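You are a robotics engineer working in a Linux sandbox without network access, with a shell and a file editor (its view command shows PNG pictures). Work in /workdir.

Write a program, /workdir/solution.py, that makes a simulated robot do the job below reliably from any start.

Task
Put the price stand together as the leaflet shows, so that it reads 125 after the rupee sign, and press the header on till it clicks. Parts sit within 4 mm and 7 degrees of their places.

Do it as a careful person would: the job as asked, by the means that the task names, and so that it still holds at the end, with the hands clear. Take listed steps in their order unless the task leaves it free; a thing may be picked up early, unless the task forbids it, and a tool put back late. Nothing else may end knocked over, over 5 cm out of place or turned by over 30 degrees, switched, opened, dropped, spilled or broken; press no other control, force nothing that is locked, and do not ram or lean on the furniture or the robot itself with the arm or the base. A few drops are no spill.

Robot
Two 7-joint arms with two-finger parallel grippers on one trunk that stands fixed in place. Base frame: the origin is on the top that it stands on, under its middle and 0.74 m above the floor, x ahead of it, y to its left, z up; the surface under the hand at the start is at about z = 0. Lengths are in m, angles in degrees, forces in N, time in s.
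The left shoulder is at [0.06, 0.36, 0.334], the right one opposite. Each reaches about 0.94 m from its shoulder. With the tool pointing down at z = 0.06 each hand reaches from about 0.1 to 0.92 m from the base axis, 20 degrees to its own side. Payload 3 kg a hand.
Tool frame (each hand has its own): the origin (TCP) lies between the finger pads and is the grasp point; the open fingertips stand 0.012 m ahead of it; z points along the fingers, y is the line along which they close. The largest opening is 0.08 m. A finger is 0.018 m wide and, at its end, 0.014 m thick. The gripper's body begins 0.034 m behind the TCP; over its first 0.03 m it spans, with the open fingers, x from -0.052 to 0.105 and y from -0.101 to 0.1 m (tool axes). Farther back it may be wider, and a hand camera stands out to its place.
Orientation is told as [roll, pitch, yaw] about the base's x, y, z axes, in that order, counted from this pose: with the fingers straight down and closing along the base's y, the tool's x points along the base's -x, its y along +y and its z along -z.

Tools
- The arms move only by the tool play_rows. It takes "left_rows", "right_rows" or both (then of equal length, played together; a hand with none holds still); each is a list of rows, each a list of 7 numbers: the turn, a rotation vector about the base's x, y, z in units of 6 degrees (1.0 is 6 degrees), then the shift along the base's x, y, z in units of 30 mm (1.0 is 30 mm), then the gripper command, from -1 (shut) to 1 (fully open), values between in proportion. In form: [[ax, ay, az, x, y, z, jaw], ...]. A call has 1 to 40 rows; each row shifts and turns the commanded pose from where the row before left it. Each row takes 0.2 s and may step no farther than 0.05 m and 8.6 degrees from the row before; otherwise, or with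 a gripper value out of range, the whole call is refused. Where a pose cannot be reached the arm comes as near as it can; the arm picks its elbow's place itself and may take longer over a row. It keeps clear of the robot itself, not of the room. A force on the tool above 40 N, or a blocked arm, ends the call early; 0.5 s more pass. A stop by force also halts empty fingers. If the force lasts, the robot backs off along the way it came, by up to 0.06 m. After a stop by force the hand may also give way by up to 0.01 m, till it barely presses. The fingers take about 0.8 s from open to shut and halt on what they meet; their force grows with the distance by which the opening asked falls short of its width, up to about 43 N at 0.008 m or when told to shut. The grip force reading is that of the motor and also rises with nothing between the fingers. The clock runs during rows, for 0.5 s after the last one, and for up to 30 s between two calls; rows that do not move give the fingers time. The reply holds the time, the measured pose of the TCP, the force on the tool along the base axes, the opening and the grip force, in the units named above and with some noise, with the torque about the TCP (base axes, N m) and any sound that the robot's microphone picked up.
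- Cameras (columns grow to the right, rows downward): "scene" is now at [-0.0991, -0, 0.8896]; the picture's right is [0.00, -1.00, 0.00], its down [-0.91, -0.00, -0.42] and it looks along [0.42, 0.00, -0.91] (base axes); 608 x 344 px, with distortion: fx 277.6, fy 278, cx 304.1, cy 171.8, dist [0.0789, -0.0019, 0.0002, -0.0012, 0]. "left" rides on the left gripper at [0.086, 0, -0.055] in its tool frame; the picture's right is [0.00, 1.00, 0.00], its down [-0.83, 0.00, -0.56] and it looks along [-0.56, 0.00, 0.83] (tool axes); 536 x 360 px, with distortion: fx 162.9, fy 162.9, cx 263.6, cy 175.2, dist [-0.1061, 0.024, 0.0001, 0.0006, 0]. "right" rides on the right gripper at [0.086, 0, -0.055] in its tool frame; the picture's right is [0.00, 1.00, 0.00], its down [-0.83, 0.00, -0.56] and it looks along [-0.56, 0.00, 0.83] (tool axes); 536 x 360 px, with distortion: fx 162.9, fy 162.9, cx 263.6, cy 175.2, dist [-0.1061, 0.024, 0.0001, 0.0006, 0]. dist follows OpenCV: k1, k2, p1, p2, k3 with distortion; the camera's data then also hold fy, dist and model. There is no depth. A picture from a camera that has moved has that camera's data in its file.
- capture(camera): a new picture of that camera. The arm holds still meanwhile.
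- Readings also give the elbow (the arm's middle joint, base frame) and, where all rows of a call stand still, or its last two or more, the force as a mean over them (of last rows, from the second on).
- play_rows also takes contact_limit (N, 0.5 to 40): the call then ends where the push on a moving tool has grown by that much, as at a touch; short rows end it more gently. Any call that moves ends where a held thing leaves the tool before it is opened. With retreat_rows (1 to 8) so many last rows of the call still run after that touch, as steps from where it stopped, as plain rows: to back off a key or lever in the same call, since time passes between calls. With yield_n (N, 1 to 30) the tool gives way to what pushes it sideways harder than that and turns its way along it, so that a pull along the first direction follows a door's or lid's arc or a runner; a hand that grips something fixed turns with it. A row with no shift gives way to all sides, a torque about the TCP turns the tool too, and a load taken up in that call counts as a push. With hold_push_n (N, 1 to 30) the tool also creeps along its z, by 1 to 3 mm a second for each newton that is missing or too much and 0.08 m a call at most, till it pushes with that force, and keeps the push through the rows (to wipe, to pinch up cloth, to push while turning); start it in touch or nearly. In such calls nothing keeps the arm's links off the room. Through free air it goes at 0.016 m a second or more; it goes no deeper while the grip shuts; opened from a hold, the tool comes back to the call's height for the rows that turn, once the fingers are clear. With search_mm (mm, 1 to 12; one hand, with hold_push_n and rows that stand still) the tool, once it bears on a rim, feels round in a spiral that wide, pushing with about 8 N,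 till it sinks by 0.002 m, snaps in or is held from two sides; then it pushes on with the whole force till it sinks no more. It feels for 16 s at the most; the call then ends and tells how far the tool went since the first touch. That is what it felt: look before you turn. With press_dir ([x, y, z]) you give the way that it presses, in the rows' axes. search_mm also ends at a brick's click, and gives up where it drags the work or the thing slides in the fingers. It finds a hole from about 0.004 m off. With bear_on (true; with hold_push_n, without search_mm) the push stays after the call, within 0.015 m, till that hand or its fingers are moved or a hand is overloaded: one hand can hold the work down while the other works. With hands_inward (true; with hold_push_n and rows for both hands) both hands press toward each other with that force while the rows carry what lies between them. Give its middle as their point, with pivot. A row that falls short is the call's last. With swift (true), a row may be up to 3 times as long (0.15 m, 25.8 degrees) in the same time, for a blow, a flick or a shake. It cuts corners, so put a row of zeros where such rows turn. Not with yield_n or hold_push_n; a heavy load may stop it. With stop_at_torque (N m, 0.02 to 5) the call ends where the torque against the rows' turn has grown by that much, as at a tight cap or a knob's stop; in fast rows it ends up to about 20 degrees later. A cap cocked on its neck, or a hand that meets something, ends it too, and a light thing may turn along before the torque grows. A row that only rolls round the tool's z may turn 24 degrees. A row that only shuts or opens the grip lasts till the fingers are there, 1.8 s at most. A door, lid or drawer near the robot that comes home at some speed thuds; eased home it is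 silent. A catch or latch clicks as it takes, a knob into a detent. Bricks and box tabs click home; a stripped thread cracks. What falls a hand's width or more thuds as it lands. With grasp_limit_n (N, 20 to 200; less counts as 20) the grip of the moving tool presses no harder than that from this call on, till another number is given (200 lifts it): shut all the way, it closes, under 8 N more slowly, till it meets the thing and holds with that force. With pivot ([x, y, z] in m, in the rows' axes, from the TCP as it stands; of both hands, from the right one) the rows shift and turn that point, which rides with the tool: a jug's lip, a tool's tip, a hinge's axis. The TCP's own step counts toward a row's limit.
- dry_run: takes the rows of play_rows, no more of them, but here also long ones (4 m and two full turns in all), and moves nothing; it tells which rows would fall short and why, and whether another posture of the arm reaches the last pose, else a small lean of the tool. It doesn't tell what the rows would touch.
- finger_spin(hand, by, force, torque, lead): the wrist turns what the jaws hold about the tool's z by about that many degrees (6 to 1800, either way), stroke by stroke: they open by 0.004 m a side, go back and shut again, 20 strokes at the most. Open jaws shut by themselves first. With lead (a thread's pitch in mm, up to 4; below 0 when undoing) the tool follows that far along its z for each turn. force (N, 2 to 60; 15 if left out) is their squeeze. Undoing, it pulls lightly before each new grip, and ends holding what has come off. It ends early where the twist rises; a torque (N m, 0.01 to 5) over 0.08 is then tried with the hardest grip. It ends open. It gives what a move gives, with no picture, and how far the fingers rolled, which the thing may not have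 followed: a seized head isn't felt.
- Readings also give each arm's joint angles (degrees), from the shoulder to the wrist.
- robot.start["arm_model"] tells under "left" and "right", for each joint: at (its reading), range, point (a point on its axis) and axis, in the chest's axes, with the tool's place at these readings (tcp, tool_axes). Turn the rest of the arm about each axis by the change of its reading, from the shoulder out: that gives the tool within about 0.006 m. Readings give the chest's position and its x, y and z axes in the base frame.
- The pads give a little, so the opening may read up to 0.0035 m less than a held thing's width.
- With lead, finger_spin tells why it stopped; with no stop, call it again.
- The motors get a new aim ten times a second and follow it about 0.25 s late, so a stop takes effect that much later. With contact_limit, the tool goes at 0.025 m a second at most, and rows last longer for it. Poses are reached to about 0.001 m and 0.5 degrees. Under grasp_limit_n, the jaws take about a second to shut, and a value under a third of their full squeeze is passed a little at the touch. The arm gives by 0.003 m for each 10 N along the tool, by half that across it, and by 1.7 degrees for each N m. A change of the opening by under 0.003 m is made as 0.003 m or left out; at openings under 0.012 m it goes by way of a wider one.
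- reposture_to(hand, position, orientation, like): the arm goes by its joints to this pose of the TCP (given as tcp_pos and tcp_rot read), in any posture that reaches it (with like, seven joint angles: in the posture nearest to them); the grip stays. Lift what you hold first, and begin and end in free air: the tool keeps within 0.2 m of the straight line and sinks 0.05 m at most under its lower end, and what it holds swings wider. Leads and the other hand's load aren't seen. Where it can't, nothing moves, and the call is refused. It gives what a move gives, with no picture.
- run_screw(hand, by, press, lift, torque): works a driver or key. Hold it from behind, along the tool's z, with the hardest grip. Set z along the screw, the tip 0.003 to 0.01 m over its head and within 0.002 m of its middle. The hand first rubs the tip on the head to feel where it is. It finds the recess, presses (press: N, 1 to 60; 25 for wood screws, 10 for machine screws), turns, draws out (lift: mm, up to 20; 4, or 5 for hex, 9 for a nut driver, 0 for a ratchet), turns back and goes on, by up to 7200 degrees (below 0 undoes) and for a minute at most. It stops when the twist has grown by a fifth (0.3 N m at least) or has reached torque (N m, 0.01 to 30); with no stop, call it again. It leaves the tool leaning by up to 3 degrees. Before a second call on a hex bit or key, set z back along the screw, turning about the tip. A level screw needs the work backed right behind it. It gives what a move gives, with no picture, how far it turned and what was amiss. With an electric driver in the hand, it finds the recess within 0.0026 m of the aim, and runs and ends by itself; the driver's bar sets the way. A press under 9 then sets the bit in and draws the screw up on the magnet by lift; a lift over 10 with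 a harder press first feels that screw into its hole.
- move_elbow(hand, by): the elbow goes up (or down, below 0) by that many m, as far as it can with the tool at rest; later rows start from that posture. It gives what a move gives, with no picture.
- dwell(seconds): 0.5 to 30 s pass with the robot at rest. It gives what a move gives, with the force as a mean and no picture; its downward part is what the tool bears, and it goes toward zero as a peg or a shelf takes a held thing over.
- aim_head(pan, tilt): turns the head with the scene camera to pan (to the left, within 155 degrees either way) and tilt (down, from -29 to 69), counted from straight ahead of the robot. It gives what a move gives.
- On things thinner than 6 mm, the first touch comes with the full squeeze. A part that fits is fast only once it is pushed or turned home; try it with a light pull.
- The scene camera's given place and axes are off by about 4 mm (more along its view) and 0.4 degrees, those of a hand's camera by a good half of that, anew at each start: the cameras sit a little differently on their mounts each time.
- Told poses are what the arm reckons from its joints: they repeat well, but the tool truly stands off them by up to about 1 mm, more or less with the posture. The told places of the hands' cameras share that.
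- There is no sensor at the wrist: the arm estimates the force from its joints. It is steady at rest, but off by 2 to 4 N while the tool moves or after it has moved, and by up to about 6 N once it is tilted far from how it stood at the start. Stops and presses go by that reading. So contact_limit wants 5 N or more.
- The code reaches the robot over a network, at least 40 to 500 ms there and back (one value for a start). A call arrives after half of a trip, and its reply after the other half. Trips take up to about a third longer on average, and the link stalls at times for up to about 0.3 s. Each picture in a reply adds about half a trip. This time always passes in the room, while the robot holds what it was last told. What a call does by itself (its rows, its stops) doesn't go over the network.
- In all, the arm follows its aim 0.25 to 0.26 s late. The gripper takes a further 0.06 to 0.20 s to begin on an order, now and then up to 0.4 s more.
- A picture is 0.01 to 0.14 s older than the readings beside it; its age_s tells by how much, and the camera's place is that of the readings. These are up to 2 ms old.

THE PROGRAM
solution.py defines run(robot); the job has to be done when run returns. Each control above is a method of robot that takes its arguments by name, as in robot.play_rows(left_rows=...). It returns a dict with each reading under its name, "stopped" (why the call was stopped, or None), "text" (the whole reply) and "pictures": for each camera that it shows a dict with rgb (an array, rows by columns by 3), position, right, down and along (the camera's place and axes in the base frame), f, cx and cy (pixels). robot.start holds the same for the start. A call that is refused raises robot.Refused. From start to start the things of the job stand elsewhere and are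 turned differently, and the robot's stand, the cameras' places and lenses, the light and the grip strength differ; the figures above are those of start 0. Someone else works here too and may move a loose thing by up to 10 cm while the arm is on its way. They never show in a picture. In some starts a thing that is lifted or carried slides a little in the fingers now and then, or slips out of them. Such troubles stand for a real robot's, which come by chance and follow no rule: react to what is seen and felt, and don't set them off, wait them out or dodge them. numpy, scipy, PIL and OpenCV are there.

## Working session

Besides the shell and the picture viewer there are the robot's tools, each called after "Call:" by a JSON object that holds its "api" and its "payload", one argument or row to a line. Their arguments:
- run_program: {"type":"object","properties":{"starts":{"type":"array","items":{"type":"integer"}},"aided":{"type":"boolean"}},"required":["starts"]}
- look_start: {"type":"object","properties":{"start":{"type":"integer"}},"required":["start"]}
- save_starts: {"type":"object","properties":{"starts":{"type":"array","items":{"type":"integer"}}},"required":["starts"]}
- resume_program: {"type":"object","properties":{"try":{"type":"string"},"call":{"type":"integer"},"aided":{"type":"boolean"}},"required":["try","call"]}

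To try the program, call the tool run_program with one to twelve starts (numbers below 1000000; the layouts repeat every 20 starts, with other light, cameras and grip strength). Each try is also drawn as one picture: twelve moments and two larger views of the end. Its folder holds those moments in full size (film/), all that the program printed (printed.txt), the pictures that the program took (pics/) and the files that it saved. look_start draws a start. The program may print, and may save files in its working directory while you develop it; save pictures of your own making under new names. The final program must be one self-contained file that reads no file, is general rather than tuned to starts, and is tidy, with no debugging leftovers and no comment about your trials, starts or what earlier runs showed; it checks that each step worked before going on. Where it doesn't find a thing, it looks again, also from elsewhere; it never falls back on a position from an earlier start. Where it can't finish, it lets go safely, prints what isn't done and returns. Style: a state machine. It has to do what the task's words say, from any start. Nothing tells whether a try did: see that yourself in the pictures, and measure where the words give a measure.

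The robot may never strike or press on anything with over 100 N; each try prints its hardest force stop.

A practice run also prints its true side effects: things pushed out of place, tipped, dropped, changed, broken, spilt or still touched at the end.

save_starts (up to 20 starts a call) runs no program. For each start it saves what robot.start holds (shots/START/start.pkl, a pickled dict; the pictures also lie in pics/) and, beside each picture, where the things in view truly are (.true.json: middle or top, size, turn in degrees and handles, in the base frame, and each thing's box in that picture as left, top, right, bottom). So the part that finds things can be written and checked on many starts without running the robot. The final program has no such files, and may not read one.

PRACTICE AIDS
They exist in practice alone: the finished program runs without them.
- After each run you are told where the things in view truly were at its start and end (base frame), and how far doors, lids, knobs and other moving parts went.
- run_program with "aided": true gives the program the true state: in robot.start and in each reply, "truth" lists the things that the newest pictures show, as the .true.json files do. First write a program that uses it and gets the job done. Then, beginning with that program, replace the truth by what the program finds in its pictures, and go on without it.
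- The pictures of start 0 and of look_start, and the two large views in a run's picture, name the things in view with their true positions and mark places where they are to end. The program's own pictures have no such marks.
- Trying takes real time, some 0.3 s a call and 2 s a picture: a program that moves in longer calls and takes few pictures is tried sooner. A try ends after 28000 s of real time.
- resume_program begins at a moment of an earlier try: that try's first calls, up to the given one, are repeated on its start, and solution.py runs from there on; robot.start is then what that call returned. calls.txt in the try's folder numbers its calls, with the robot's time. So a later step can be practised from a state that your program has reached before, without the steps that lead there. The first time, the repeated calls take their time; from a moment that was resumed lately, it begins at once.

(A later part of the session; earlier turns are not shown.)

```bash
cd /workdir; cat dev/p3_model.py dev/p4_vision.py
```

```text
# ---------------------------------------------------------------- the things, as boxes
# A thing's origin is the middle of its underside; its front faces -x. Boxes are in
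# millimetres: (x from, x to, y from, y to, z from, z to).

ON_TABLE = spread(15, 15, 1.0, 0.15, 0.15, 5.0)
ASTRAY = spread(3, 3, 3, 4.0, 4.0, 4.0)
HELD_OUT = spread(1.5, 1.5, 1.5, 1.5, 1.5, 1.5)
IN_HOLDER = spread(0.5, 0.5, 0.2, 0.15, 0.4, 0.7)
ON_RIB = spread(0.5, 4.0, 0.2, 0.15, 0.4, 0.7)
IN_SOCKET = spread(0.4, 0.4, 0.3, 1.0, 0.7, 2.0)
IN_POCKET = spread(0.5, 0.5, 0.3, 0.3, 1.0, 1.0)
JUST_GRIPPED = spread(0.2, 1.0, 0.3, 0.1, 0.3, 0.3)
IN_FINGERS = spread(0.2, 0.5, 1.5, 0.3, 0.3, 0.3)
LOOSELY_KNOWN = spread(0.2, 1.5, 2.0, 2.0, 0.3, 0.3)


CORNERS = np.array(list(itertools.product((0, 1), repeat=3)))
EDGES = np.array([(a, b) for a in range(8) for b in range(a) if np.abs(CORNERS[a] - CORNERS[b]).sum() == 1])


def corners(boxes):
    return boxes[:, np.arange(3), CORNERS]


def block(depth, width, bottom, top):
    return [(-depth / 2, depth / 2, -width / 2, width / 2, bottom, top)]


def mirrored(*boxes):
    return list(boxes) + [(a, b, -d, -c, e, f) for a, b, c, d, e, f in boxes]


def socket(outer, bottom, top):
    far, near = outer / 2, 10.35
    return ([(-far, -near, -far, far, bottom, top), (near, far, -far, far, bottom, top)]
            + mirrored((-near, near, near, far, bottom, top)))


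class Body:
    """A rigid thing. Its pose is its seat in a parent (a body, an arm or the table) and a fitted error."""

    def __init__(self, name, rounding=0.0, hull=None, **boxes_by_colour):
        self.name = name
        self.colours = [colour for colour, boxes in boxes_by_colour.items() for _ in boxes]
        self.boxes = np.vstack(list(boxes_by_colour.values())).reshape(-1, 3, 2) * MM
        self.hull = self.boxes if hull is None else np.reshape(hull, (-1, 3, 2)) * MM
        self.height = self.boxes[:, 2, 1].max()
        self.rounding = np.broadcast_to(rounding, len(self.boxes)) * MM       # of each box's edges
        self.middle = pose((0, 0, self.height / 2))
        self.least_support = 0.32 if "metal" in self.colours else 0.52      # metal mirrors what is behind it
        self.put(None, None, ON_TABLE)

    def put(self, parent, seat, play, pivot=(0, 0, 0)):
        self.parent, self.seat, self.play = parent, seat, play
        self.pivot = pose(pivot)
        self.error = np.zeros(6)

    def chain(self):
        """This body and those that carry it."""
        return [self] + (self.parent.chain() if isinstance(self.parent, Body) else [])

    def known(self):
        return all(body.seat is not None for body in self.chain())

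    def held(self):
        return isinstance(self.parent, Arm)

    def in_parent(self):
        return self.seat @ self.pivot @ nudge(self.error) @ inv(self.pivot)

    def pose(self, tool=None):
        if self.held():
            return (self.parent.pose if tool is None else tool) @ self.in_parent()
        return self.in_parent() if self.parent is None else self.parent.pose() @ self.in_parent()


@contextlib.contextmanager
def unchanged(things):
    """Try something out: afterwards these things are as they were."""
    kept = [dict(vars(thing)) for thing in things]
    try:
        yield
    finally:
        for thing, state in zip(things, kept):
            vars(thing).update(state)


def make_foot():
    return Body("foot", (5.5, 0, 0, 0, 0), dark=block(125.4, 125.4, 0, 14.6) + socket(33.6, 14.6, 45.5))


def make_stem():
    return Body("stem", 0.9, metal=block(19.6, 19.6, 0, 84.7))


def make_frame():
    plates = [(3, 7, -99, 99, 20.3, 78), (-7, 3, -99, 99, 20.3, 29), (-7, -3, -99, 99, 29, 33)]
    walls = block(6, 3.3, 29, 78) + mirrored((-3, 3, 46.55, 49.85, 29, 78), (-3, 3, 94.8, 99, 29, 78))
    lips = [(-7, -3, -5.5, 5.5, 33, 78)] + mirrored((-7, -3, 42.7, 53.7, 33, 78), (-7, -3, 90.9, 99, 33, 78))
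    return Body("frame", 0.9, block(14, 198, 20.3, 78) + block(30, 30, 0, 20),
                red=plates + walls + lips + socket(30, 0, 20))


def make_header():
    return Body("header", 0.9, red=block(14, 197.8, 0, 25.3), yellow=block(4, 169.8, 25.3, 70.1))


def make_tile(name):
    return Body(name, white=block(4.8, 43.7, 0, 69.9))


def make_board():
    return Body("parts holder", wood=block(190.2, 219.8, 0, 17.9))


def make_rack():
    return Body("tile holder", wood=[(-69.8, 0, -99.8, 99.8, 0, 16.8), (0, 69.8, -99.8, 99.8, 0, 39)])


def make_fingers(opening):
    inner = opening / 2 / MM
    return Body("fingers", robot=mirrored((-10, 10, inner - 0.5, inner + 15.5, -13, 12),
                                          (-11, 11, inner, inner + 22, -40, -6),
                                          (-12, 12, inner, inner + 28, -40, -14)))


def make_hand():
    return Body("hand", grey=[(-33, 33, -101, 101, -130, -34), (-52, 105, -30, 30, -100, -34)])


HAND = make_hand()
WRIST = Body("wrist", robot=block(100, 100, -330, -130))
LEAFLET = Body("leaflet", white=[(0, 50, -1000, 1000, 0, 297)])
RIB_AND_PEG = Body("rib and peg", wood=[(-12.7, -7.7, -89, 89, 18, 33), (55, 74.6, -9.8, 9.8, 18, 33)])
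TABLE_TOP = Body("table", table=block(4000, 4000, -100, 0))
MAST = Body("mast", robot=block(110, 110, 0, 60) + block(90, 70, 60, 140) + block(50, 50, 140, 900))
ARM_BASE = Body("arm's base", robot=[(-150, 75, -75, 75, 0, 140), (-150, 30, -100, 100, 0, 140)])

BOARD_SEATS = {"stem": (-0.0681, 0, 0.006), "header": (-0.0102, 0, 0.018), "frame": (0.0648, 0, 0.018)}
RACK_SEATS = [(x, y, z) for x, z in ((-0.035, 0.008), (0.035, 0.030)) for y in (0.064, 0.0, -0.064)]
POCKETS = {"rupee": 0.0727, "1": 0.0242, "2": -0.0242, "5": -0.0727}


def cast(origin, rays, solids):
    """What the rays meet first among (pose, boxes) solids: ray length, running box number, face normal."""
    nearest, number, normal = np.full(len(rays), np.inf), np.full(len(rays), -1), np.zeros((len(rays), 3))
    each, first = np.arange(len(rays)), 0
    for place, boxes in solids:
        local = rays @ place[:3, :3] + 1e-12
        cuts = (boxes - carry(inv(place), origin)[:, None])[None] / local[:, None, :, None]
        enters, leaves = np.minimum(cuts[..., 0], cuts[..., 1]), np.maximum(cuts[..., 0], cuts[..., 1])
        length = enters.max(2)
        length[(length > leaves.min(2)) | (length <= 0)] = np.inf
        box = length.argmin(1)
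        axis = enters[each, box].argmax(1)
        closer = length[each, box] < nearest
        nearest[closer] = length[each, box][closer]
        number[closer] = first + box[closer]
        normal[closer] = (-np.sign(local[each, axis])[:, None] * place[:3, :3].T[axis])[closer]
        first += len(boxes)
    return nearest, number, normal


def gap(body, place, other, other_place):
    """The widest slab that parts two bodies along one of their axes; below 0 where they meet."""
    axes = np.vstack([place[:3, :3].T, other_place[:3, :3].T])
    spans = []
    for thing, where in ((body, place), (other, other_place)):
        half = np.diff(thing.boxes, axis=2)[..., 0] / 2
        spans.append((carry(where, thing.boxes.mean(2)) @ axes.T, half @ np.abs(axes @ where[:3, :3]).T))
    (middle, reach), (other_middle, other_reach) = spans
    return (np.abs(middle[:, None] - other_middle) - reach[:, None] - other_reach).max(2).min()


# ---------------------------------------------------------------- seeing

VIEW_SPREAD = spread(0.2, 0.2, 0.2, 0.04, 0.04, 0.04)     # of the told pose, between nearby views
BLEED = 0.22        # pixels by which a bright thing seems to reach into a dark one
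CLEAR_ROWS = 0.77   # below this share of a picture the gripper's body fills it


def ramp(values, low, high):
    return np.clip((values - low) / (high - low), 0, 1)


def balanced(rgb):
    """The picture in units of the bright, nearly grey table top."""
    image = cv2.GaussianBlur(rgb.astype(np.float32), (0, 0), 0.6) + 3
    pixels = image[:int(0.6 * len(image)):3, ::3].reshape(-1, 3)
    tint = np.log(pixels / pixels.mean(1, keepdims=True))
    grey = np.zeros(3)
    for width in (0.25, 0.15, 0.1):
        miss = norm(tint - grey, axis=1)
        plain = pixels[miss <= max(width, np.percentile(miss, 10))]
        white = np.median(plain[plain.sum(1) >= np.median(plain.sum(1))], axis=0)
        grey = np.log(white / white.mean())
    return image / white


class View:
    """A picture of a hand camera, with the pose that the hand had."""

    def __init__(self, arm, picture):
        self.arm, self.fingers = arm, make_fingers(arm.width)
        self.told_tool = camera_pose(picture) @ inv(arm.told_mount)
        self.error = np.zeros(6)
        self.mount_before = arm.mount_error, arm.mount_doubt
        self.focal = np.array([picture["f"], picture.get("fy", picture["f"])])
        self.centre = np.array([picture["cx"], picture["cy"]])
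        self.lens = picture.get("dist", np.zeros(5))
        self.image = balanced(picture["rgb"])
        red, green, blue = np.log(self.image).transpose(2, 0, 1)
        warm, reddish = ramp(red - blue, 0.18, 0.3), ramp(red - green, 0.35, 0.5)
        yellowish = ramp(green - blue, 0.42, 0.55) * (1 - reddish)
        self.masks = {"red": warm * reddish, "yellow": warm * yellowish,
                      "wood": warm * (1 - reddish) * (1 - yellowish),
                      "dark": ramp(-green, 0.3, 0.6) * ramp(blue - red, -0.12, 0.0),
                      "white": ramp(green, -1.0, -0.7) * (1 - warm)}

    def tool(self):
        return self.told_tool @ nudge(self.error)

    def camera(self):
        return self.tool() @ self.arm.told_mount @ nudge(self.arm.mount_error)

    def project(self, points):
        local = carry(inv(self.camera()), points)
        depth = np.maximum(local[..., 2], 1e-4)
        x, y = local[..., 0] / depth, local[..., 1] / depth
        square = np.minimum(x * x + y * y, 4.0)
        k1, k2, p1, p2, k3 = self.lens
        swell = 1 + square * (k1 + square * (k2 + square * k3))
        return self.centre + self.focal * np.stack([x * swell + 2 * p1 * x * y + p2 * (square + 2 * x * x),
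                                                    y * swell + 2 * p2 * x * y + p1 * (square + 2 * y * y)], -1)

    def shows(self, pixels):
        rows, columns = self.image.shape[:2]
        return ((pixels > 6) & (pixels < (columns - 7, CLEAR_ROWS * rows))).all(-1)

    def read(self, pixels, image=None, mode=cv2.INTER_LINEAR):
        """Values at a two-dimensional array of pixels."""
        return cv2.remap(self.image if image is None else image, pixels.astype(np.float32), None, mode,
                         borderMode=cv2.BORDER_REPLICATE)

    def solids(self, scene):
        return [(body.pose(self.tool()), body.boxes) for body in scene] + [(self.tool(), self.fingers.boxes)]

    def unhidden(self, points, scene):
        """Which of the points the camera has in plain view."""
        eye = self.camera()[:3, 3]
        rays = points.reshape(-1, 3) - eye
        short = (1 - cast(eye, rays, self.solids(scene))[0]) * norm(rays, axis=1)
        return self.shows(self.project(points)) & (short < 0.001).reshape(points.shape[:-1])


class Outline:
    """Points on those edges of a body that a view should show, each with room to both sides."""

    def __init__(self, view, body, scene, room):
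        self.view, self.body = view, body
        place, eye = body.pose(view.tool()), view.camera()[:3, 3]
        ends = corners(body.boxes)[:, EDGES].reshape(-1, 2, 3)
        length = np.minimum(norm(np.diff(view.project(carry(place, ends)), axis=1)[:, 0], axis=1), 300)
        count = np.where(length > 4, np.clip((length - 3) / 3, 1, 40), 0).astype(int)
        edge = np.repeat(np.arange(len(ends)), count)
        order = np.arange(len(edge)) - np.repeat(np.cumsum(count) - count, count)
        share = (1.5 + (order + 0.5) * (length - 3)[edge] / count[edge]) / length[edge]
        along = ends[edge, 1] - ends[edge, 0]
        points = carry(place, ends[edge, 0] + share[:, None] * along)
        to_corner = np.minimum(share, 1 - share) * norm(along, axis=1)
        keep = view.shows(view.project(points)) & (to_corner > body.rounding[edge // 12])
        edge, points, along = edge[keep], points[keep], along[keep] @ place[:3, :3].T

        pixels = view.project(points)
        slopes = np.stack([view.project(points + step) - pixels for step in 1e-5 * np.eye(3)], -1) / 1e-5
        across = np.einsum("nij,nj->ni", slopes, along)[:, ::-1] * (-1, 1)
        across /= norm(across, axis=1)[:, None] + 1e-12
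        gain = np.einsum("ni,nij->nj", across, slopes)
        one_pixel = gain / (gain ** 2).sum(1)[:, None].clip(1e-9)

        rays = points - eye + np.array([-0.03, 0.03, -room, room])[:, None, None] * one_pixel
        reach, box, normal = cast(eye, rays.reshape(-1, 3), view.solids(scene))
        beyond = (reach.reshape(4, -1)[:2] - 1) * norm(points - eye, axis=1)
        box, normal = box.reshape(4, -1), normal.reshape(4, -1, 3)
        names = [colour for thing in scene + [view.fingers] for colour in thing.colours] + ["table"]
        colour = np.array(names)[box]
        own = sum(len(thing.boxes) for thing in scene[:scene.index(body)]) + edge // 12
        on_edge = ((box[:2] == own) & (np.abs(beyond) < 0.0006)).any(0) & (beyond > -0.0006).all(0)
        bold = colour[0] != colour[1]
        folded = (normal[0] * normal[1]).sum(1) < 0.5
        alone = ((colour[:2] == colour[2:]) & (np.abs(normal[:2] - normal[2:]).sum(2) < 0.3)).all(0)
        keep = on_edge & (bold | folded) & alone & (colour != "robot").all(0)
        self.edge, self.across, self.gain, self.bold = edge[keep], across[keep], gain[keep], bold[keep]

        outward = (CORNERS[EDGES].sum(1) - 1)[self.edge % 12]
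        grazed = np.abs(self.gain @ place[:3, :3]) * outward / norm(self.gain, axis=1)[:, None]
        rim = np.abs(np.sign(self.gain @ place[:3, :3] * outward).sum(1)) == 2
        inset = (np.where(rim[:, None], grazed, outward * 0.5 ** 0.5) - outward) @ place[:3, :3].T
        self.points = points[keep] + body.rounding[self.edge // 12, None] * inset
        self.pixels = view.project(self.points)
        self.vague = np.where(rim & self.bold, 0.1 * MM, 0.25 * MM + 0.1 * body.rounding[self.edge // 12])

    def measure(self, reach):
        """How far across the nearest clear edge lies from each point, in pixels, and its contrast."""
        if not len(self.edge):
            return np.zeros(0), np.zeros(0)
        steps = np.arange(-reach - 0.75, reach + 0.8, 0.25)
        line = self.pixels[:, None] + steps[:, None] * self.across[:, None]
        side = (self.across[:, ::-1] * (-1, 1))[:, None]
        profile = sum(self.view.read(line + k * side, mode=cv2.INTER_CUBIC) for k in (-1, 0, 1)) / 3
        slope = norm(profile[:, 4:] - profile[:, :-4], axis=2)
        before, here, after, steps = slope[:, :-2], slope[:, 1:-1], slope[:, 2:], steps[3:-3]
        merit = np.where((here >= before) & (here > after), here * np.exp(-(steps / reach) ** 2), 0)
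        best = np.arange(len(merit)), merit.argmax(1)
        bend = np.minimum(before[best] - 2 * here[best] + after[best], -1e-6)
        offset = steps[best[1]] + np.clip(0.125 * (before[best] - after[best]) / bend, -0.25, 0.25)
        light = profile.mean(2)
        rise = ((light[:, 4:] - light[:, :-4]) / (light[:, 2:-2] + 0.05))[:, 1:-1][best]
        return offset + BLEED * self.bold * np.clip(2 * rise, -1, 1), np.where(merit[best] > 0, here[best], 0)


def response(points, gain, place):
    """How gain . point grows with a small shift and turn of the pose that carries the points."""
    return np.hstack([gain @ place[:3, :3], np.cross(points - place[:3, 3], gain) @ place[:3, :3]])


def fit(views, bodies, scene, reaches=(3, 2, 1.5)):
    """Move the bodies, the views and the camera's mount till the outlines lie on the pictured edges."""
    arm = views[0].arm
    free = views + bodies
    slot = {thing: slice(6 * k + 6, 6 * k + 12) for k, thing in enumerate(free)}
    apart = [norm(difference(view.told_tool, views[-1].told_tool) * (1, 1, 1, 0.1, 0.1, 0.1)) for view in views]
    spreads = np.concatenate([np.ones(6)] + [VIEW_SPREAD * (0.6 + 8 * length) for length in apart]
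                             + [body.play for body in bodies])
    prior = np.diag(spreads ** -2)
    mount_before, doubt_before = views[0].mount_before
    prior[:6, :6] = inv(doubt_before)

    for reach in reaches:
        slopes, misses, weights = [], [], []
        for view, body in itertools.product(views, bodies):
            outline = Outline(view, body, scene, min(reach, 2.5))
            points, gain = outline.points, outline.gain
            slope = np.zeros((len(points), len(prior)))
            slope[:, :6] = -response(points, gain, view.camera())
            if not body.held():
                slope[:, slot[view]] = -response(points, gain, view.tool())
            for link in body.chain():
                if link in slot:
                    slope[:, slot[link]] = response(points, gain, link.pose(view.tool()) @ link.pivot)
            miss, contrast = outline.measure(reach)
            shared = 0.12 ** 2 + (outline.vague * norm(gain, axis=1)) ** 2
            variance = 0.25 ** 2 + shared * np.bincount(outline.edge)[outline.edge]
            slopes.append(slope)
            misses.append(miss)
            weights.append(ramp(contrast, 0.03, 0.1) / variance)
        slope, miss, weight = np.vstack(slopes), np.concatenate(misses), np.concatenate(weights)
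        errors = np.concatenate([arm.mount_error - mount_before] + [thing.error for thing in free])
        change = np.zeros(len(prior))
        for tolerance in np.geomspace(reach, max(0.5, reach / 4), 6):
            trust = weight / (1 + ((slope @ change - miss) / tolerance) ** 2)
            stiffness = slope.T @ (slope * trust[:, None]) + prior
            change = np.linalg.solve(stiffness, slope.T @ (trust * miss) - prior @ errors)
        arm.mount_error = arm.mount_error + change[:6]
        for thing in free:
            thing.error = thing.error + change[slot[thing]]
    arm.mount_doubt = inv(stiffness)[:6, :6] + np.diag((0.04 * MOUNT_SPREAD) ** 2)


def trial(views, body, scene, seat, play, reaches):
    """Fit a body from this seat in its parent, changing nothing: its support, and where it came to lie."""
    with unchanged([body, views[0].arm] + views):
        body.put(body.parent, seat, play, body.pivot[:3, 3])
        fit(views, [body], scene, reaches)
        return support(views, body, scene), body.in_parent()


def support(views, body, scene):
    """The share of a body's outline that lies on an edge in the pictures; the newest one must agree."""
    found = []
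    for view in views:
        outline = Outline(view, body, scene, 1.5)
        miss, contrast = outline.measure(1.5)
        found.append(((np.abs(miss) < 0.8) & (contrast > 0.04))[outline.bold])
    return min(np.concatenate(found + [np.zeros(5)]).mean(), np.append(found[-1], np.ones(8)).mean() + 0.15)


def scan(view, body, scene, start, drops, rolls=(0.0,)):
    """How well the picture shows the body at each drop and roll from a pose in its parent, and those poses."""
    seats = [start @ body.pivot @ pose((0, 0, -drop), roll=roll) @ inv(body.pivot)
             for drop, roll in itertools.product(drops, rolls)]
    with unchanged([body]):
        body.seat, body.error = start, np.zeros(6)
        outline, place = Outline(view, body, scene, 1.0), body.pose(view.tool())
    if not len(outline.edge):
        return np.zeros(len(seats)), seats
    moves = place @ inv(start) @ np.array(seats) @ inv(place)
    pixels = view.project(outline.points @ moves[:, :3, :3].transpose(0, 2, 1) + moves[:, None, :3, 3])
    along = outline.across[:, ::-1] * (-1, 1)
    step = sum(view.read(pixels + k * along + outline.across) - view.read(pixels + k * along - outline.across)
               for k in (-1, 0, 1)) / 3
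    contrast = norm(step, axis=2) * view.shows(pixels)
    telling = np.minimum(np.abs(outline.gain @ place[:3, 2]) * MM, 0.4) / np.bincount(outline.edge)[outline.edge] ** 0.8
    return (contrast / (contrast + 0.05)) @ telling / telling.sum(), seats


def span(reach, step):
    return np.arange(-round(reach / step), round(reach / step) + 1) * step


# The strokes of each sign, in millimetres to the right of the tile's middle and above its underside.
SIGNS = {
    "rupee": [[(-11, 45), (12, 45)], [(-11, 36), (12, 36)],
              [(-4, 45), (2, 43), (3, 36), (1, 30), (-4, 27), (-9, 26), (5, 12)]],
    "1": [[(-7, 37), (2, 46), (2, 12)]],
    "2": [[(-10, 37), (-7, 43), (0, 46), (7, 43), (10, 37), (7, 30), (-9, 12), (11, 12)]],
    "3": [[(-9, 41), (-5, 45), (0, 46), (6, 44), (9, 38), (6, 32), (-2, 30), (6, 28), (10, 21), (7, 14),
           (0, 12), (-7, 14), (-11, 19)]],
    "5": [[(10, 45), (-7, 45), (-8, 31), (-2, 34), (5, 32), (9, 27), (9, 19), (5, 13), (-1, 11), (-7, 14),
           (-10, 19)]],
    "7": [[(-11, 45), (10, 45), (-3, 12)]],
}


def read_sign(views, tile, scene):
    """How well the tile's front matches each of SIGNS, from -1 to 1, in the view that shows it best."""
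    right, up = np.meshgrid(np.arange(-15, 16), np.arange(12, 50))
    face = np.stack([np.full(right.shape, -2.5), -right, up], -1) * MM
    best, scores = 0.0, np.zeros(len(SIGNS))
    for view in views:
        points = carry(tile.pose(view.tool()), face)
        seen, pixels = view.unhidden(points, scene), view.project(points)
        stretch = np.linalg.svd([pixels[19, 16] - pixels[19, 15], pixels[20, 15] - pixels[19, 15]])[1]
        if seen.mean() < 0.7 or stretch[1] * seen.mean() ** 3 <= best:
            continue
        best = stretch[1] * seen.mean() ** 3
        light = view.read(pixels, mode=cv2.INTER_CUBIC).mean(2)
        ink = (1 - light / cv2.blur(cv2.dilate(light, np.ones((5, 15))), (9, 9)))[seen]
        for k, strokes in enumerate(SIGNS.values()):
            drawn = np.zeros((46, 39), np.float32)
            cv2.polylines(drawn, [np.add(line, (19, -8)).astype(np.int32) for line in strokes], False, 1, 3)
            drawn = cv2.GaussianBlur(drawn, (0, 0), 1.5)
            scores[k] = max(np.corrcoef(drawn[row:row + 38, column:column + 31][seen], ink)[0, 1]
                            for row in range(1, 8) for column in range(2, 7))
    return np.nan_to_num(scores)


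CELL = 0.003
TABLE = np.stack(np.meshgrid(np.arange(-0.05, 0.7, CELL), np.arange(-0.65, 0.75, CELL), [0.0],
                             indexing="ij"), -1)[:, :, 0]


def map_from_above(views, height, value, held):
    """The mean of value(masks) over the views, on a level grid; 0 where none sees it."""
    total, count = 0, 0
    for view in views:
        points = TABLE + (0, 0, height)
        seen = np.repeat(np.repeat(view.unhidden(points[::3, ::3], held), 3, 0), 3, 1)
        seen = seen[:TABLE.shape[0], :TABLE.shape[1]]
        total = total + seen * view.read(view.project(points), value(view.masks))
        count = count + seen
    return (total / np.maximum(count, 1)).astype(np.float32)


def likely_places(views, body, headings, held):
    """Poses on the table where the colour has the body's size and shape, the best first."""
    colour, size = body.colours[0], body.boxes[:, :2, 1].max(0)
    height = body.boxes[:2, 2, 1].mean() if colour == "wood" else body.boxes[0, 2, 1]
    inside = map_from_above(views, height, lambda m: 2 * m[colour] + m["red"] + m["yellow"] - 1, held)
    around = map_from_above(views, height, lambda m: 2 * m[colour] - 1, held)
    steps = np.arange(-60, 61) * CELL
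    grid = np.stack(np.meshgrid(steps, steps, indexing="ij"), -1)
    scores = []
    for angle in headings:
        outside = (np.abs(grid @ pose(yaw=angle)[:2, :2]) - size).max(-1)
        core, band = (outside < 0) & (outside > -0.025), (outside > 0) & (outside < 0.02)
        scores.append(sum(cv2.filter2D(image, -1, (sign * part / part.sum()).astype(np.float32)) / 2
                          for image, part, sign in ((inside, core, 1), (around, band, -1))))
    best, angle = np.max(scores, 0), np.argmax(scores, 0)
    places = []
    while len(places) < 3 and best.max() > 0.3:
        cell = np.unravel_index(best.argmax(), best.shape)
        places.append(pose(TABLE[cell], headings[angle[cell]]))
        best[norm(TABLE - TABLE[cell], axis=-1) < 0.06] = 0
    return places
```

```bash
cd /workdir; cat dev/p4b_search.py; sed -n 1,400p dev/p5_job.py
```

```text
# ---------------------------------------------------------------- searching for a fallen part

def fresh_edges(view, scene):
    """Per pixel, the edges that no known thing explains, as a vector of twice their angle."""
    right, down = (cv2.Sobel(view.image, -1, *axis, scale=1 / 8) for axis in ((1, 0), (0, 1)))
    doubled = np.stack([(right ** 2 - down ** 2).sum(2), 2 * (right * down).sum(2)], -1)
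    doubled = cv2.GaussianBlur(doubled, (0, 0), 0.8)
    doubled /= norm(doubled, axis=2, keepdims=True) + 0.04 ** 2
    for body in scene:
        outline = Outline(view, body, scene, 0.5)
        dashes = outline.pixels[:, None] + outline.across[:, None, ::-1] * [(-4, 4), (4, -4)]
        cv2.polylines(doubled, list(np.round(dashes).astype(np.int32)), False, (0, 0), 5)
    doubled[int(CLEAR_ROWS * len(doubled)):] = doubled[:4] = doubled[:, :4] = doubled[:, -4:] = 0
    return doubled


def hull_corners(body, places):
    return np.einsum("nij,bkj->nbki", places[:, :3, :3], corners(body.hull)) + places[:, None, None, :3, 3]


def likeness(views, edges, body, places):
    """How well the body's hull at each of many poses matches the edges and the colours in the views."""
    points, total, weight = hull_corners(body, places), 0, 0
    for view, field in zip(views, edges):
        eye = np.einsum("nji,nj->ni", places[:, :3, :3], view.camera()[:3, 3] - places[:, :3, 3])[:, None]
        beyond = (eye > body.hull[:, :, 1]) * 1 - (eye < body.hull[:, :, 0])
        facing = (beyond[:, :, None] * (CORNERS[EDGES].sum(1) - 1) > 0).any(-1)
        pixels = view.project(points).astype(np.float32)
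        start, along = pixels[:, :, EDGES[:, 0]], pixels[:, :, EDGES[:, 1]] - pixels[:, :, EDGES[:, 0]]
        line = start[..., None, :] + along[..., None, :] * np.linspace(0.1, 0.9, 5, dtype=np.float32)[:, None]
        seen = view.read(line.reshape(len(places), -1, 2), field).reshape(line.shape)
        x, y, length = along[..., :1], along[..., 1:], norm(along, axis=-1) + 1e-3
        merit = ((seen[..., 0] * (y * y - x * x) - seen[..., 1] * 2 * x * y) / length[..., None] ** 2).clip(-0.2, 0.8)
        merit = merit.mean(-1)
        inner = 0.7 * line[..., 2, :] + 0.3 * pixels.mean(2, keepdims=True)
        for box, colour in zip(range(len(body.hull)), (body.colours[0], body.colours[-1])):
            if colour in view.masks:
                merit[:, box] += 0.4 * view.read(inner[:, box], view.masks[colour])
        total = total + (merit * facing * length ** 0.7).sum((1, 2))
        weight = weight + (facing * length ** 0.7).sum((1, 2))
    return total / weight


def best_unlike(body, places, scores, count, apart):
    """The indices of the best poses whose hulls differ by this much."""
    shapes = np.sort(hull_corners(body, places), axis=2).reshape(len(places), -1)
    left, chosen = np.argsort(-scores), []
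    while len(left) and len(chosen) < count:
        chosen.append(left[0])
        left = left[np.abs(shapes[left] - shapes[left[0]]).max(1) > apart]
    return chosen


def resting_places(views, body, scene, near, scatter):
    """Poses in which a part may have come to rest after a fall from this one: random guesses, bettered in rounds."""
    random, count = np.random.default_rng(round(scatter / MM)), 80000
    middle, sharp = body.middle[:3, 3], [fresh_edges(view, scene) for view in views]

    def lowest(places):
        return hull_corners(body, places)[..., 2].min((1, 2))

    def rate(places):
        batches = np.array_split(places, len(places) // 4000 + 1)
        afloat = np.maximum(0, np.abs(lowest(places) - 0.02) - 0.022)
        to_base = norm(np.abs((places @ body.middle)[:, :2, 3]) - np.abs(views[0].arm.shoulder[:2]), axis=1)
        return (np.concatenate([likeness(views, edges, body, batch) for batch in batches])
                - 20 * afloat - 20 * np.maximum(0, 0.12 - to_base))

    upright = random.random(count) < 0.25
    yaw = np.where(upright, heading(near) + random.normal(0, 15, count), random.uniform(0, 360, count))
    pitch = np.where(upright, 0, random.choice((-90, 90), count)) + random.normal(0, 18, count)
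    places = np.tile(np.eye(4), (count, 1, 1))
    places[:, :3, :3] = Rotation.from_euler("ZYX", np.c_[yaw, pitch, random.normal(0, 8, count)], True).as_matrix()
    places[:, :3, 3] = near[:3, 3] - places[:, :3, :3] @ middle
    places[:, :2, 3] += random.normal(0, 1, (count, 2)) * np.where(upright, scatter / 3, scatter)[:, None]
    places[:, 2, 3] += random.choice((0, 0, 0.018, 0.018, 0.039), count) - lowest(places)
    for blur, rounds, keep in ((4.0, 12, 400), (2.5, 30, 80), (1.2, 60, 12)):
        edges = [(1 + 0.6 * blur) * cv2.GaussianBlur(field, (0, 0), blur) for field in sharp]
        scores = rate(places)
        chosen = np.argsort(-scores)[:2000]
        places, scores = places[chosen], scores[chosen]
        for _ in range(rounds):
            steps = random.normal(0, blur, (len(places), 6)) * random.uniform(0, 1.5, (len(places), 1))
            others = places.copy()
            others[:, :3, :3] = Rotation.from_rotvec(1.5 * DEG * steps[:, 3:]).as_matrix() @ places[:, :3, :3]
            others[:, :3, 3] += (places - others)[:, :3, :3] @ middle + MM * steps[:, :3]
            other_scores = rate(others)
            places[other_scores > scores] = others[other_scores > scores]
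            scores = np.maximum(scores, other_scores)
        chosen = best_unlike(body, places, scores, keep, 0.005)
        places, scores = places[chosen], scores[chosen]
    return places, scores


def find_fallen(views, body, scene, near, scatter):
    """The support and the pose of the likeliest place of a part that fell from this pose, the right way round."""
    sign = np.array([name == body.name for name in SIGNS])

    def settle(place):
        return trial(views, body, scene + [body], place, ASTRAY, (3, 2, 1.5, 1.5))

    def possible(place):
        return (gap(body, place, TABLE_TOP, pose()) > -0.004 and
                all(gap(body, place, other, other.pose()) > (-0.005 if other.parent else -0.014) for other in scene))

    def lettering(place):
        body.put(None, place, ASTRAY)
        scores = read_sign(views, body, scene + [body]) if sign.any() else sign
        return scores @ sign - 0.6 if scores.any() else 0.0

    def unlikeness(place):
        return norm(place[:3, 3] - near[:3, 3] * (1, 1, 0)) - 0.005 * np.trace(place[:3, :3].T @ near[:3, :3])

    body.put(None, None, ASTRAY, body.middle[:3, 3])
    guesses, scores = resting_places(views, body, scene, near, scatter)
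    fits = [(*settle(guess), score) for guess, score in zip(guesses, scores)]
    quality, place, _ = max(fits, key=lambda entry: possible(entry[1]) * (entry[0] + entry[2]))
    flips = pose(), pose(yaw=180), pose(pitch=180), pose(roll=180)
    ways = [settle(way) for way in sorted((place @ body.middle @ flip @ inv(body.middle) for flip in flips),
                                          key=unlikeness)]
    with unchanged([body]):
        merits = np.array([quality + lettering(way) for quality, way in ways])
    quality, place = ways[np.argmax(merits > merits.max() - (0.25 if ways[0][1][2, 2] > 0.7 else 0.05))]
    return quality * possible(place), place


# ---------------------------------------------------------------- the job

ORDER = ["stem", "frame", "rupee", "1", "2", "5", "header"]
LOOK_OUTS = [[(0.30, 0.02, 0), (0.32, 0.13, 45), (0.30, 0.03, 90), (0.30, 0.11, 150)],   # x, y across, yaw
             [(0.40, 0.25, 90), (0.28, 0.18, 60), (0.24, -0.02, 60)],
             [(0.38, 0.0, 0), (0.38, 0.05, 130), (0.34, 0.24, 120)]]
# Aims that are tried in turn at a rim: along the fingers' closing line, which is seen best, and across it.
AIMS = [(0.0, 0.0)] + sorted(itertools.product(span(1.2 * MM, 0.6 * MM), span(2.1 * MM, 0.7 * MM)),
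                             key=lambda aim: np.hypot(1.6 * aim[0], aim[1]))
SHIFTS = [pose(yaw=angle)[:3, 0] * length for length in (0.016, 0.029, 0.042, 0.06, 0.08, 0.10)
          for angle in range(0, 360, 30)]
# Searches in turn: how far a fallen part is thought to have got, and where the hand circles, from where it fell.
SEARCHES = [(0.07, (0, 0, 0)), (0.035, (0.02, 0.02, 0)), (0.14, (0, -0.1, 0)), (0.15, (0, 0.1, 0))]
MOST_SHIFT = 0.043      # how far a holder may be slid in all
NO_WAY = 6.0            # the cost of a step for which there is no grip


LEANS = range(-32, 33, 8)


def top_grips(height, offsets):
    """Grips from above across a thing's depth, in its own axes, each with its cost."""
    return [(hand_pose((0, offset, height), yaw, lean), abs(offset) / (max(offsets) or 1))
            for yaw, offset, lean in itertools.product((90, -90), offsets, LEANS)]


def side_grips(heights, tips):
    """Grips across a lying part's width, with the fingertips so far past its middle; the first are the best."""
    return [(pose(yaw=yaw) @ hand_pose((tip - 0.012, 0, height), 0, 90 + lean) @ pose(yaw=roll),
             abs(lean) / 32 + 50 * abs(height - heights[0]) + 150 * (tips[0] - tip) + roll / 250)
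            for yaw, roll, height, tip, lean in itertools.product((0, 180), (0, 180), heights, tips, LEANS)]


def height_grips(height, offsets, tips):
    """Grips across a lying part's height, off its middle to leave room for the other hand."""
    return [(pose(yaw=yaw) @ hand_pose((tip - 0.012, end * offset, height / 2), 0, 90) @ pose(yaw=roll),
             20 * abs(offset - offsets[0]) + 150 * (tips[0] - tip))
            for yaw, roll, end, offset, tip in itertools.product((0, 180), (90, -90), (1, -1), offsets, tips)]


class Kind:
    """How a thing may be gripped; for a part also where it goes, how deep it enters and how hard it is pushed."""

    def __init__(self, thickness, grips, turns=(0,), carrier=None, seat=(0, 0, 0), depth=0.0, pushes=(), spare=0.02):
        self.thickness, self.opening, self.grips, self.turns = thickness, thickness + spare, grips, turns
        self.carrier, self.seat, self.depth, self.pushes = carrier, pose(seat), depth, pushes

    def place(self):
        return self.carrier.pose() @ self.seat


TILE_GRIPS = top_grips(0.066, (0, 0.008, -0.008))
FOOT = Kind(0.0336, top_grips(0.038, (0,)), (0, 90))
LYING = {"stem": Kind(0.020, side_grips((0.03, 0.02, 0.04, 0.012), (0.004, 0.0, -0.004)), (0, 90), spare=0.012),
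         "frame": Kind(0.030, side_grips((0.008, 0.004), (0.006, 0.0, -0.006)), spare=0.012),
         "header": Kind(0.07, height_grips(0.07, (0.074, 0.058, 0.042), (0.004, 0.002, -0.0005)), spare=0.01)}
LYING.update(dict.fromkeys(POCKETS, Kind(0.0437, side_grips((0.022, 0.012, 0.032), (0.005, 0.0005, -0.0015)),
                                         spare=0.012)))


class Plan:
    """A grip in the part's own axes, with the part counted as turned so much at its holder and in its seat."""

    def __init__(self, grip, turn_from, turn_to, cost):
        self.grip, self.turn_from, self.turn_to, self.cost = grip, pose(yaw=turn_from), pose(yaw=turn_to), cost

    def above(self, thing, height, aside=0.0):
        """The hand's pose this far over the grip, and to the side along its closing line."""
        tool = thing.pose() @ self.turn_from @ self.grip
        up = np.cross(tool[:3, 1], np.cross((0, 0, 1), tool[:3, 1]))
        return shifted(tool, height * up / norm(up) + aside * tool[:3, 1])


class Job:
    def __init__(self, robot):
        self.robot = robot
        self.arm, self.idle = Arm(robot, "left"), Arm(robot, "right")
        self.roots = self.foot, self.board, self.rack = make_foot(), make_board(), make_rack()
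        self.parts = {part.name: part for part in (make_stem(), make_frame(), make_header())}
        for name, part in self.parts.items():
            part.put(self.board, pose(BOARD_SEATS[name]), ON_RIB if name == "header" else IN_HOLDER)
        self.tiles = [make_tile("tile") for _ in RACK_SEATS]
        for tile, seat in zip(self.tiles, RACK_SEATS):
            tile.put(self.rack, pose(seat), IN_HOLDER)
        stem, frame, header = self.parts.values()
        self.bodies = [*self.roots, stem, frame, header, *self.tiles]
        self.homes = {body: (body.parent, body.seat, body.play) for body in self.bodies}
        self.kinds = {
            "stem": Kind(0.020, top_grips(0.073, (0,)), (0, 90, 180, 270), self.foot, (0, 0, 0.0142), 0.0318, (20, 30)),
            "frame": Kind(0.014, top_grips(0.068, (0, 0.0482, -0.0482)), (0,), stem, (0, 0, 0.0648), 0.0202, (20, 30)),
            "header": Kind(0.004, top_grips(0.050, (0, 0.02, -0.02, 0.04, -0.04)), (0, 180), frame, (0, 0, 0.078),
                           0.020, (25, 32, 39))}
        for name, across in POCKETS.items():
            self.kinds[name] = Kind(0.005, TILE_GRIPS, (0,), frame, (0, across, 0.028), 0.050, (9, 14))
        self.todo = list(ORDER)
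        self.views = []
        self.plan = self.way = self.gripped = self.arranged_for = self.last_seen = self.taken_up = None
        self.other_hand = []        # its shapes, while it holds a part out
        self.pressed_home = False
        self.counts = {}
        self.slid = {root: np.zeros(3) for root in self.roots}
        self.dead_ends = set()      # (arm, kind) for which no grip was in reach

    @property
    def part(self):
        return self.parts[self.todo[0]]

    @property
    def kind(self):
        return self.kinds[self.todo[0]]

    def count(self, what, most):
        """Count a repeat within the present step, and give up after too many."""
        key = len(self.todo), what
        self.counts[key] = self.counts.get(key, 0) + 1
        if self.counts[key] > most:
            raise Trouble(f"{what} did not succeed")
        return self.counts[key]

    def scene(self):
        return [body for body in self.bodies if body.known()] + self.other_hand

    def family(self, root):
        return [body for body in self.scene() if root in body.chain()]

    def load(self):
        return [body for body in self.scene() if body.held()]

    def tiles_read(self):
        return all(name in self.parts for name in POCKETS)

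    def source(self):
        """The thing on the table that is needed next, besides the foot."""
        return self.part.chain()[-1] if self.tiles_read() else self.rack

    def astray(self):
        return self.source() not in self.roots

    def travel(self):
        return OFFER + 0.16 if self.other_hand else TRAVEL

    def over_seat(self, height, aside=0.0, across=0.0):
        """The hand's pose that has the held part this high over its seat."""
        return self.kind.place() @ self.plan.turn_to @ pose((aside, across, height)) @ inv(self.part.in_parent())

    def height_over_seat(self):
        return (inv(self.kind.place()) @ self.part.pose())[2, 3]

    # ---- room for the hand

    def fixtures(self):
        return [(MAST, pose())] + [(ARM_BASE, pose(arm.shoulder * (1, 1, 0))) for arm in (self.arm, self.idle)]

    def studs(self):
        """What stands up from the parts holder; it matters only beside a fallen part."""
        return [(RIB_AND_PEG, self.board.pose())] if self.todo and self.astray() and self.board.known() else []

    def leaflet(self):
        """The nearest that the leaflet may stand, leaning back behind the holders."""
        return pose((np.median([root.pose()[0, 3] for root in self.roots if root.known()]) + 0.1, 0, 0), pitch=27)

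    def room(self, tool, opening=None, skip=()):
        """The gap between the hand at this pose, with what it holds, and everything else."""
        fingers = make_fingers(self.arm.width if opening is None else opening)
        movers = [(HAND, tool), (fingers, tool)] + [(body, body.pose(tool)) for body in self.load()]
        others = [(body, body.pose()) for body in self.scene() if not body.held() and body not in skip]
        others += [(MAST, pose()), (TABLE_TOP, pose())] + self.studs() * (not self.load())
        return min(gap(*mover, *other) for mover in movers for other in others)

    def base_room(self, tool):
        """How far the gripper's body stays from the axes of both arms' bases."""
        rim = carry(tool, [(x, y, z) for x in (-0.035, 0.035) for y in (-0.1, -0.05, 0, 0.05, 0.1)
                           for z in (-0.04, -0.1)] + [(0.105, 0, -0.06)])
        return min(norm(rim[:, :2] - arm.shoulder[:2], axis=1).min() for arm in (self.arm, self.idle))

    def fits(self, tool):
        """Whether hand and wrist stay off the arms' bases, and off the wall and its sill behind the leaflet."""
        farthest = carry(tool, corners(np.vstack([HAND.boxes, WRIST.boxes])))[..., 0].max()
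        return self.base_room(tool) > 0.065 and farthest < self.leaflet()[0, 3] + 0.25

    def clear_of(self, tool):
        """The same pose, raised till the hand has room."""
        while self.room(tool) < 0.007 and tool[2, 3] < self.travel():
            tool = shifted(tool, (0, 0, 0.005))
        return tool

    def off_shoulders(self, tool):
        while self.base_room(tool) < 0.14:
            tool = shifted(tool, (0.01, 0, 0))
        return tool

    def gate(self, tool):
        """The pose at travel height from which the hand comes down to this one, clear of the shoulders."""
        return self.off_shoulders(raised(tool, self.travel()))

    def rise(self):
        if self.arm.pose[2, 3] < self.travel() - 0.01:
            clear = self.clear_of(shifted(self.arm.pose, (0, 0, 0.025)))
            self.arm.go(clear, self.gate(clear))
        self.arm.lift_elbow()

    def home_in(self, goal, tip, within):
        """Small steps land at random: repeat them till a point of the tool is truly over its place."""
        for step in range(12):
            miss = difference(self.arm.pose @ pose(tip), goal @ pose(tip))
            if norm(miss[:2]) < within and abs(miss[2]) < 2.5 * MM and norm(miss[3:]) < (0.35 + 0.02 * step) * DEG:
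                break
            within *= 1.06
            share = 1.0 if norm(miss[:2]) > 1.2 * MM else 0.75
            turn = miss[3:] * (norm(miss[3:]) > 0.25 * DEG)
            change = np.r_[share * miss[:2], miss[2] + 1.5 * MM * (step % 2), turn]
            if not self.arm.move(advanced(self.arm.pose @ pose(tip), change) @ inv(pose(tip)), step=0.003,
                                 contact_limit=6):
                return False
        return True

    # ---- looking

    def snap(self):
        return View(self.arm, self.robot.capture(camera=self.arm.side)["pictures"][self.arm.side])

    def look(self, *places):
        """Take a picture from each of these poses, or from where the hand is."""
        for place in places or [None]:
            if place is not None:
                self.arm.go(place)
            self.views.append(self.snap())
            if self.load():
                self.follow_slide()

    def note_grip(self, astray):
        """See how the part lies in the fingers before it is lifted."""
        part = self.part
        self.views, part.play = [self.snap()], LOOSELY_KNOWN if astray else JUST_GRIPPED
        fit(self.views, [part], self.scene(), (6, 4, 2.5, 1.5))
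        self.gripped = part.in_parent()
        part.put(self.arm, self.gripped, LOOSELY_KNOWN if astray else IN_FINGERS, part.pivot[:3, 3])

    def follow_slide(self):
        """See whether the held part has sunk between the pads; if so, the older views no longer hold."""
        part, view, scene = self.part, self.views[-1], self.scene()
        off_centre, loose = abs(part.pivot[1, 3]) > 0.012, part.play is LOOSELY_KNOWN
        start, rolls = part.in_parent() if loose else self.gripped, span(20, 1.0) if off_centre else (0.0,)
        scores, seats = scan(view, part, scene, start, np.arange(-2, 34, 0.5) * MM, rolls)
        moves = np.array([norm(difference(part.in_parent(), seat) * (1, 1, 1, 0.05, 0.05, 0.05)) for seat in seats])
        if scores.max() > scores[moves <= max(moves.min(), 1.5 * MM)].max() + 0.06:
            seat = seats[scores.argmax()]
            part.put(self.arm, seat, LOOSELY_KNOWN if off_centre or loose else IN_FINGERS, inv(seat)[:3, 3])
            self.views = [view]

    def locate(self, root):
        """Find a thing in the present views: where it was, or else, if it stands on the table, anywhere."""
        scene = [body for body in self.bodies if body.known() or root in body.chain()] + self.other_hand

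        def attempt(place, reaches=(6, 4, 2.5, 1.5)):
            return trial(self.views, root, scene, place, root.play, reaches)

        if self.other_hand and root is self.part:
            return self.locate_held_out()
        quality, place = attempt(root.pose(), (2.5, 1.5)) if root.known() else (0, None)
        if quality < 0.88 and root.known():
            quality, place = max((quality, place), attempt(root.pose()), key=lambda result: result[0])
        if root not in self.roots:
            if quality >= root.least_support:
                root.put(None, place, ASTRAY, root.middle[:3, 3])
            return quality >= root.least_support
        if quality < 0.75:
            middle = heading(root.pose()) if root.known() else (-7 if root is self.foot else 0)
            others = [body.pose()[:3, 3] for body in self.roots if body is not root and body.known()]
            places = likely_places(self.views, root, middle + np.arange(-45, 46, 3), self.load())
            trials = [attempt(place) for place in places
                      if all(norm(place[:3, 3] - other) > 0.06 for other in others)]
            quality, place = max(trials + [(quality, place)], key=lambda result: result[0])
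        if quality >= 0.7:
            root.put(None, pose((*place[:2, 3], 0), heading(place)), ON_TABLE)
        return quality >= 0.7

    def locate_held_out(self):
        """The part in the other hand may have drooped or sunk between the pads."""
        part, in_hand, fits = self.part, self.taken_up[2], []
        for droop, depth in itertools.product(span(18, 6), span(3.5, 3.5)):
            start = self.idle.pose @ pose((0, 0, depth * MM), pitch=droop) @ in_hand
            quality, place = trial(self.views, part, self.scene(), start, HELD_OUT, (3, 2, 1.5))
            fits.append((quality - abs(droop) / 150 - abs(depth) / 100, place))
        quality, place = max(fits + [(part.least_support, self.idle.pose @ in_hand)], key=lambda result: result[0])
        part.put(None, place, HELD_OUT, part.middle[:3, 3])
        return True

    def track(self, *roots):
        """Bring these things, with all that they carry, and the held part up to date."""
        for root in roots:
            if not self.locate(root):
                return False
            if self.arm.mount_doubt[0, 0] > (1.5 * MM) ** 2:       # this camera's first use
                fit(self.views, [root], self.scene(), (6, 4, 2.5, 1.5))
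        fit(self.views, sum((self.family(root) for root in roots), self.load()), self.scene())
        return True

    def still_there(self, root):
        """Track a thing. False if it is not found, or if it has been moved."""
        before = root.pose()
        return self.track(root) and distance(before, root.pose()) < 0.01

    def circle(self, at):
        """Poses all round a point that the arm can hold, with the camera turned toward it."""
        leaflet, tools = self.leaflet(), []
        for turn in (70, 20, -30, -80, -130):
            tool = pose((*at[:2], 0), self.arm.bearing(at) + self.arm.sign * turn) @ hand_pose((-0.03, 0, 0.17), 0)
            tool = self.clear_of(self.off_shoulders(tool))
            while gap(HAND, tool, LEAFLET, leaflet) < 0.01 or gap(make_fingers(0.08), tool, LEAFLET, leaflet) < 0.01:
                tool = shifted(tool, (0, 0, 0.01))
            if self.arm.strain(tool) < 1 and self.arm.can_follow(self.gate((tools + [tool])[0]), *tools, tool):
                tools.append(tool)
        return tools

    def face_view(self, tiles):
        """A pose that the arm can reach from which the fronts of all these tiles show well."""
        faces = np.array([tile.pose() @ pose((0, 0, 0.03)) for tile in tiles])
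        middle = pose(faces[:, :3, 3].mean(0), heading(faces[0]))
        choices = []
        for yaw, back, side, height in itertools.product(range(-90, 91, 30), (0.0, 0.03, 0.06, 0.09, 0.12),
                                                         (0.0, 0.05, 0.1), (0.1, 0.13, 0.16, 0.2)):
            tool = middle @ hand_pose((-back, -np.sign(yaw) * side, height), yaw)
            camera = tool @ self.arm.told_mount
            rays = faces[:, :3, 3] - camera[:3, 3]
            local = rays @ camera[:3, :3]
            framed = (np.abs(local[:, 0]) < 1.3 * local[:, 2]) & (np.abs(local[:, 1] / local[:, 2] + 0.33) < 0.57)
            if framed.all() and self.arm.strain(tool) < 1 and self.base_room(tool) > 0.1:
                choices.append((-((rays @ middle[:3, 0]) / norm(rays, axis=1) ** 2).min(), tool))
        roomy = (tool for _, tool in sorted(choices, key=lambda choice: choice[0]) if self.room(tool) > 0.02)
        return next((tool for tool in itertools.islice(roomy, 12) if self.arm.can_follow(self.gate(tool), tool)), None)

    def signs_on(self, tiles):
        """Look at these tiles from the front: their scores for each sign, or None if they cannot be seen."""
        tool = self.face_view(tiles)
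        if tool is None:
            return None
        self.views = []
        self.look(self.gate(tool), tool)
        found = self.track(tiles[0].chain()[-1])
        scores = np.array([read_sign(self.views, tile, self.scene()) for tile in tiles])
        self.rise()
        return scores * found

    # ---- planning

    def plans(self, arm, thing, kind, seating=True, most_strain=1.02):
        """The grips with which an arm might take a thing, and seat it too, the easiest first."""
        found, opening, lying = [], kind.opening, kind in LYING.values()
        for turn, (grip, grip_cost) in itertools.product((0, 90) if 90 in kind.turns else (0,), kind.grips):
            pick = thing.pose() @ pose(yaw=turn) @ grip
            if tilt(pick) > 45 or arm.strain(pick) > most_strain or not self.fits(pick):
                continue
            for turn_to in kind.turns if seating and not lying else (0,):
                place = arm.offering(grip)[0] if lying else kind.place() @ pose(yaw=turn_to) @ grip if seating else pick
                swing = abs(arm.wrist_turn(pick) - arm.wrist_turn(place)) * (not lying)
                stops = [pick] if lying else [pick, place]
                strain = max(max(arm.strain(tool), arm.strain(self.gate(tool))) for tool in stops)
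                cramp = max(0.0, 0.115 - min(self.base_room(pick), self.base_room(place)))
                cost = (grip_cost + max(tilt(pick), tilt(place)) / 16 + swing / 150
                        + 6 * max(0.0, strain - 0.85) + 60 * cramp)
                if strain <= most_strain and swing <= 165:
                    found.append((Plan(grip, turn, turn_to, cost), pick, place))
        return (plan for plan, pick, place in sorted(found, key=lambda entry: entry[0].cost)
                if gap(HAND, plan.grip, thing, pose()) > 0.002 and gap(make_fingers(opening), plan.grip, thing, pose()) > 0
                and self.room(pick, opening, [thing]) > (0.0005 if lying or self.idle.laden else 0.004)
                and self.room(place, opening, [thing] + self.other_hand) > 0.0005
                and (not lying or self.can_pass(arm, plan.grip, kind.thickness)))

    def hold_out(self, tool, in_hand, opening):
        """Count the part as standing in the other hand, which has this pose."""
        self.part.put(None, tool @ in_hand, ASTRAY, self.part.middle[:3, 3])
        self.other_hand = [make_hand(), make_fingers(opening)]
        for shape in self.other_hand:
            shape.put(None, tool, ASTRAY)

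    def can_pass(self, giver, grip, opening):
        """Whether the other arm would find a grip on the part that this one holds out."""
        with unchanged([self, self.part]):
            self.hold_out(giver.offering(grip)[1], pose((0, 0, -0.005)) @ inv(grip), opening)
            return self.least_cost(self.idle if giver is self.arm else self.arm, self.part, self.kind) < NO_WAY

    def least_cost(self, arm, thing, kind, **limits):
        best = next(self.plans(arm, thing, kind, **limits), None)
        return min(best.cost, NO_WAY - 1) if best else NO_WAY

    def first_in_reach(self, thing, kind, shift=None):
        """The easiest grip that the arm can follow through a shift, to the other hand or to the part's seat."""
        for plan in itertools.islice(self.plans(self.arm, thing, kind, shift is None), 14):
            pick = plan.above(thing, 0)
            above = shifted(pick, (0, 0, 0.045))
            margin = [shifted(pick, (-0.003, side, -0.002)) for side in (-0.003, 0.003)]
            if shift is not None:
                onward = [shifted(pick, shift), shifted(above, shift)]
                if self.room(onward[0], kind.opening, self.family(thing.chain()[-1])) < 0.004:
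                    continue
            elif kind in LYING.values():
                onward = [above, self.gate(above), *self.arm.offering(plan.grip)]
            elif self.other_hand:
                onward = [above]
```

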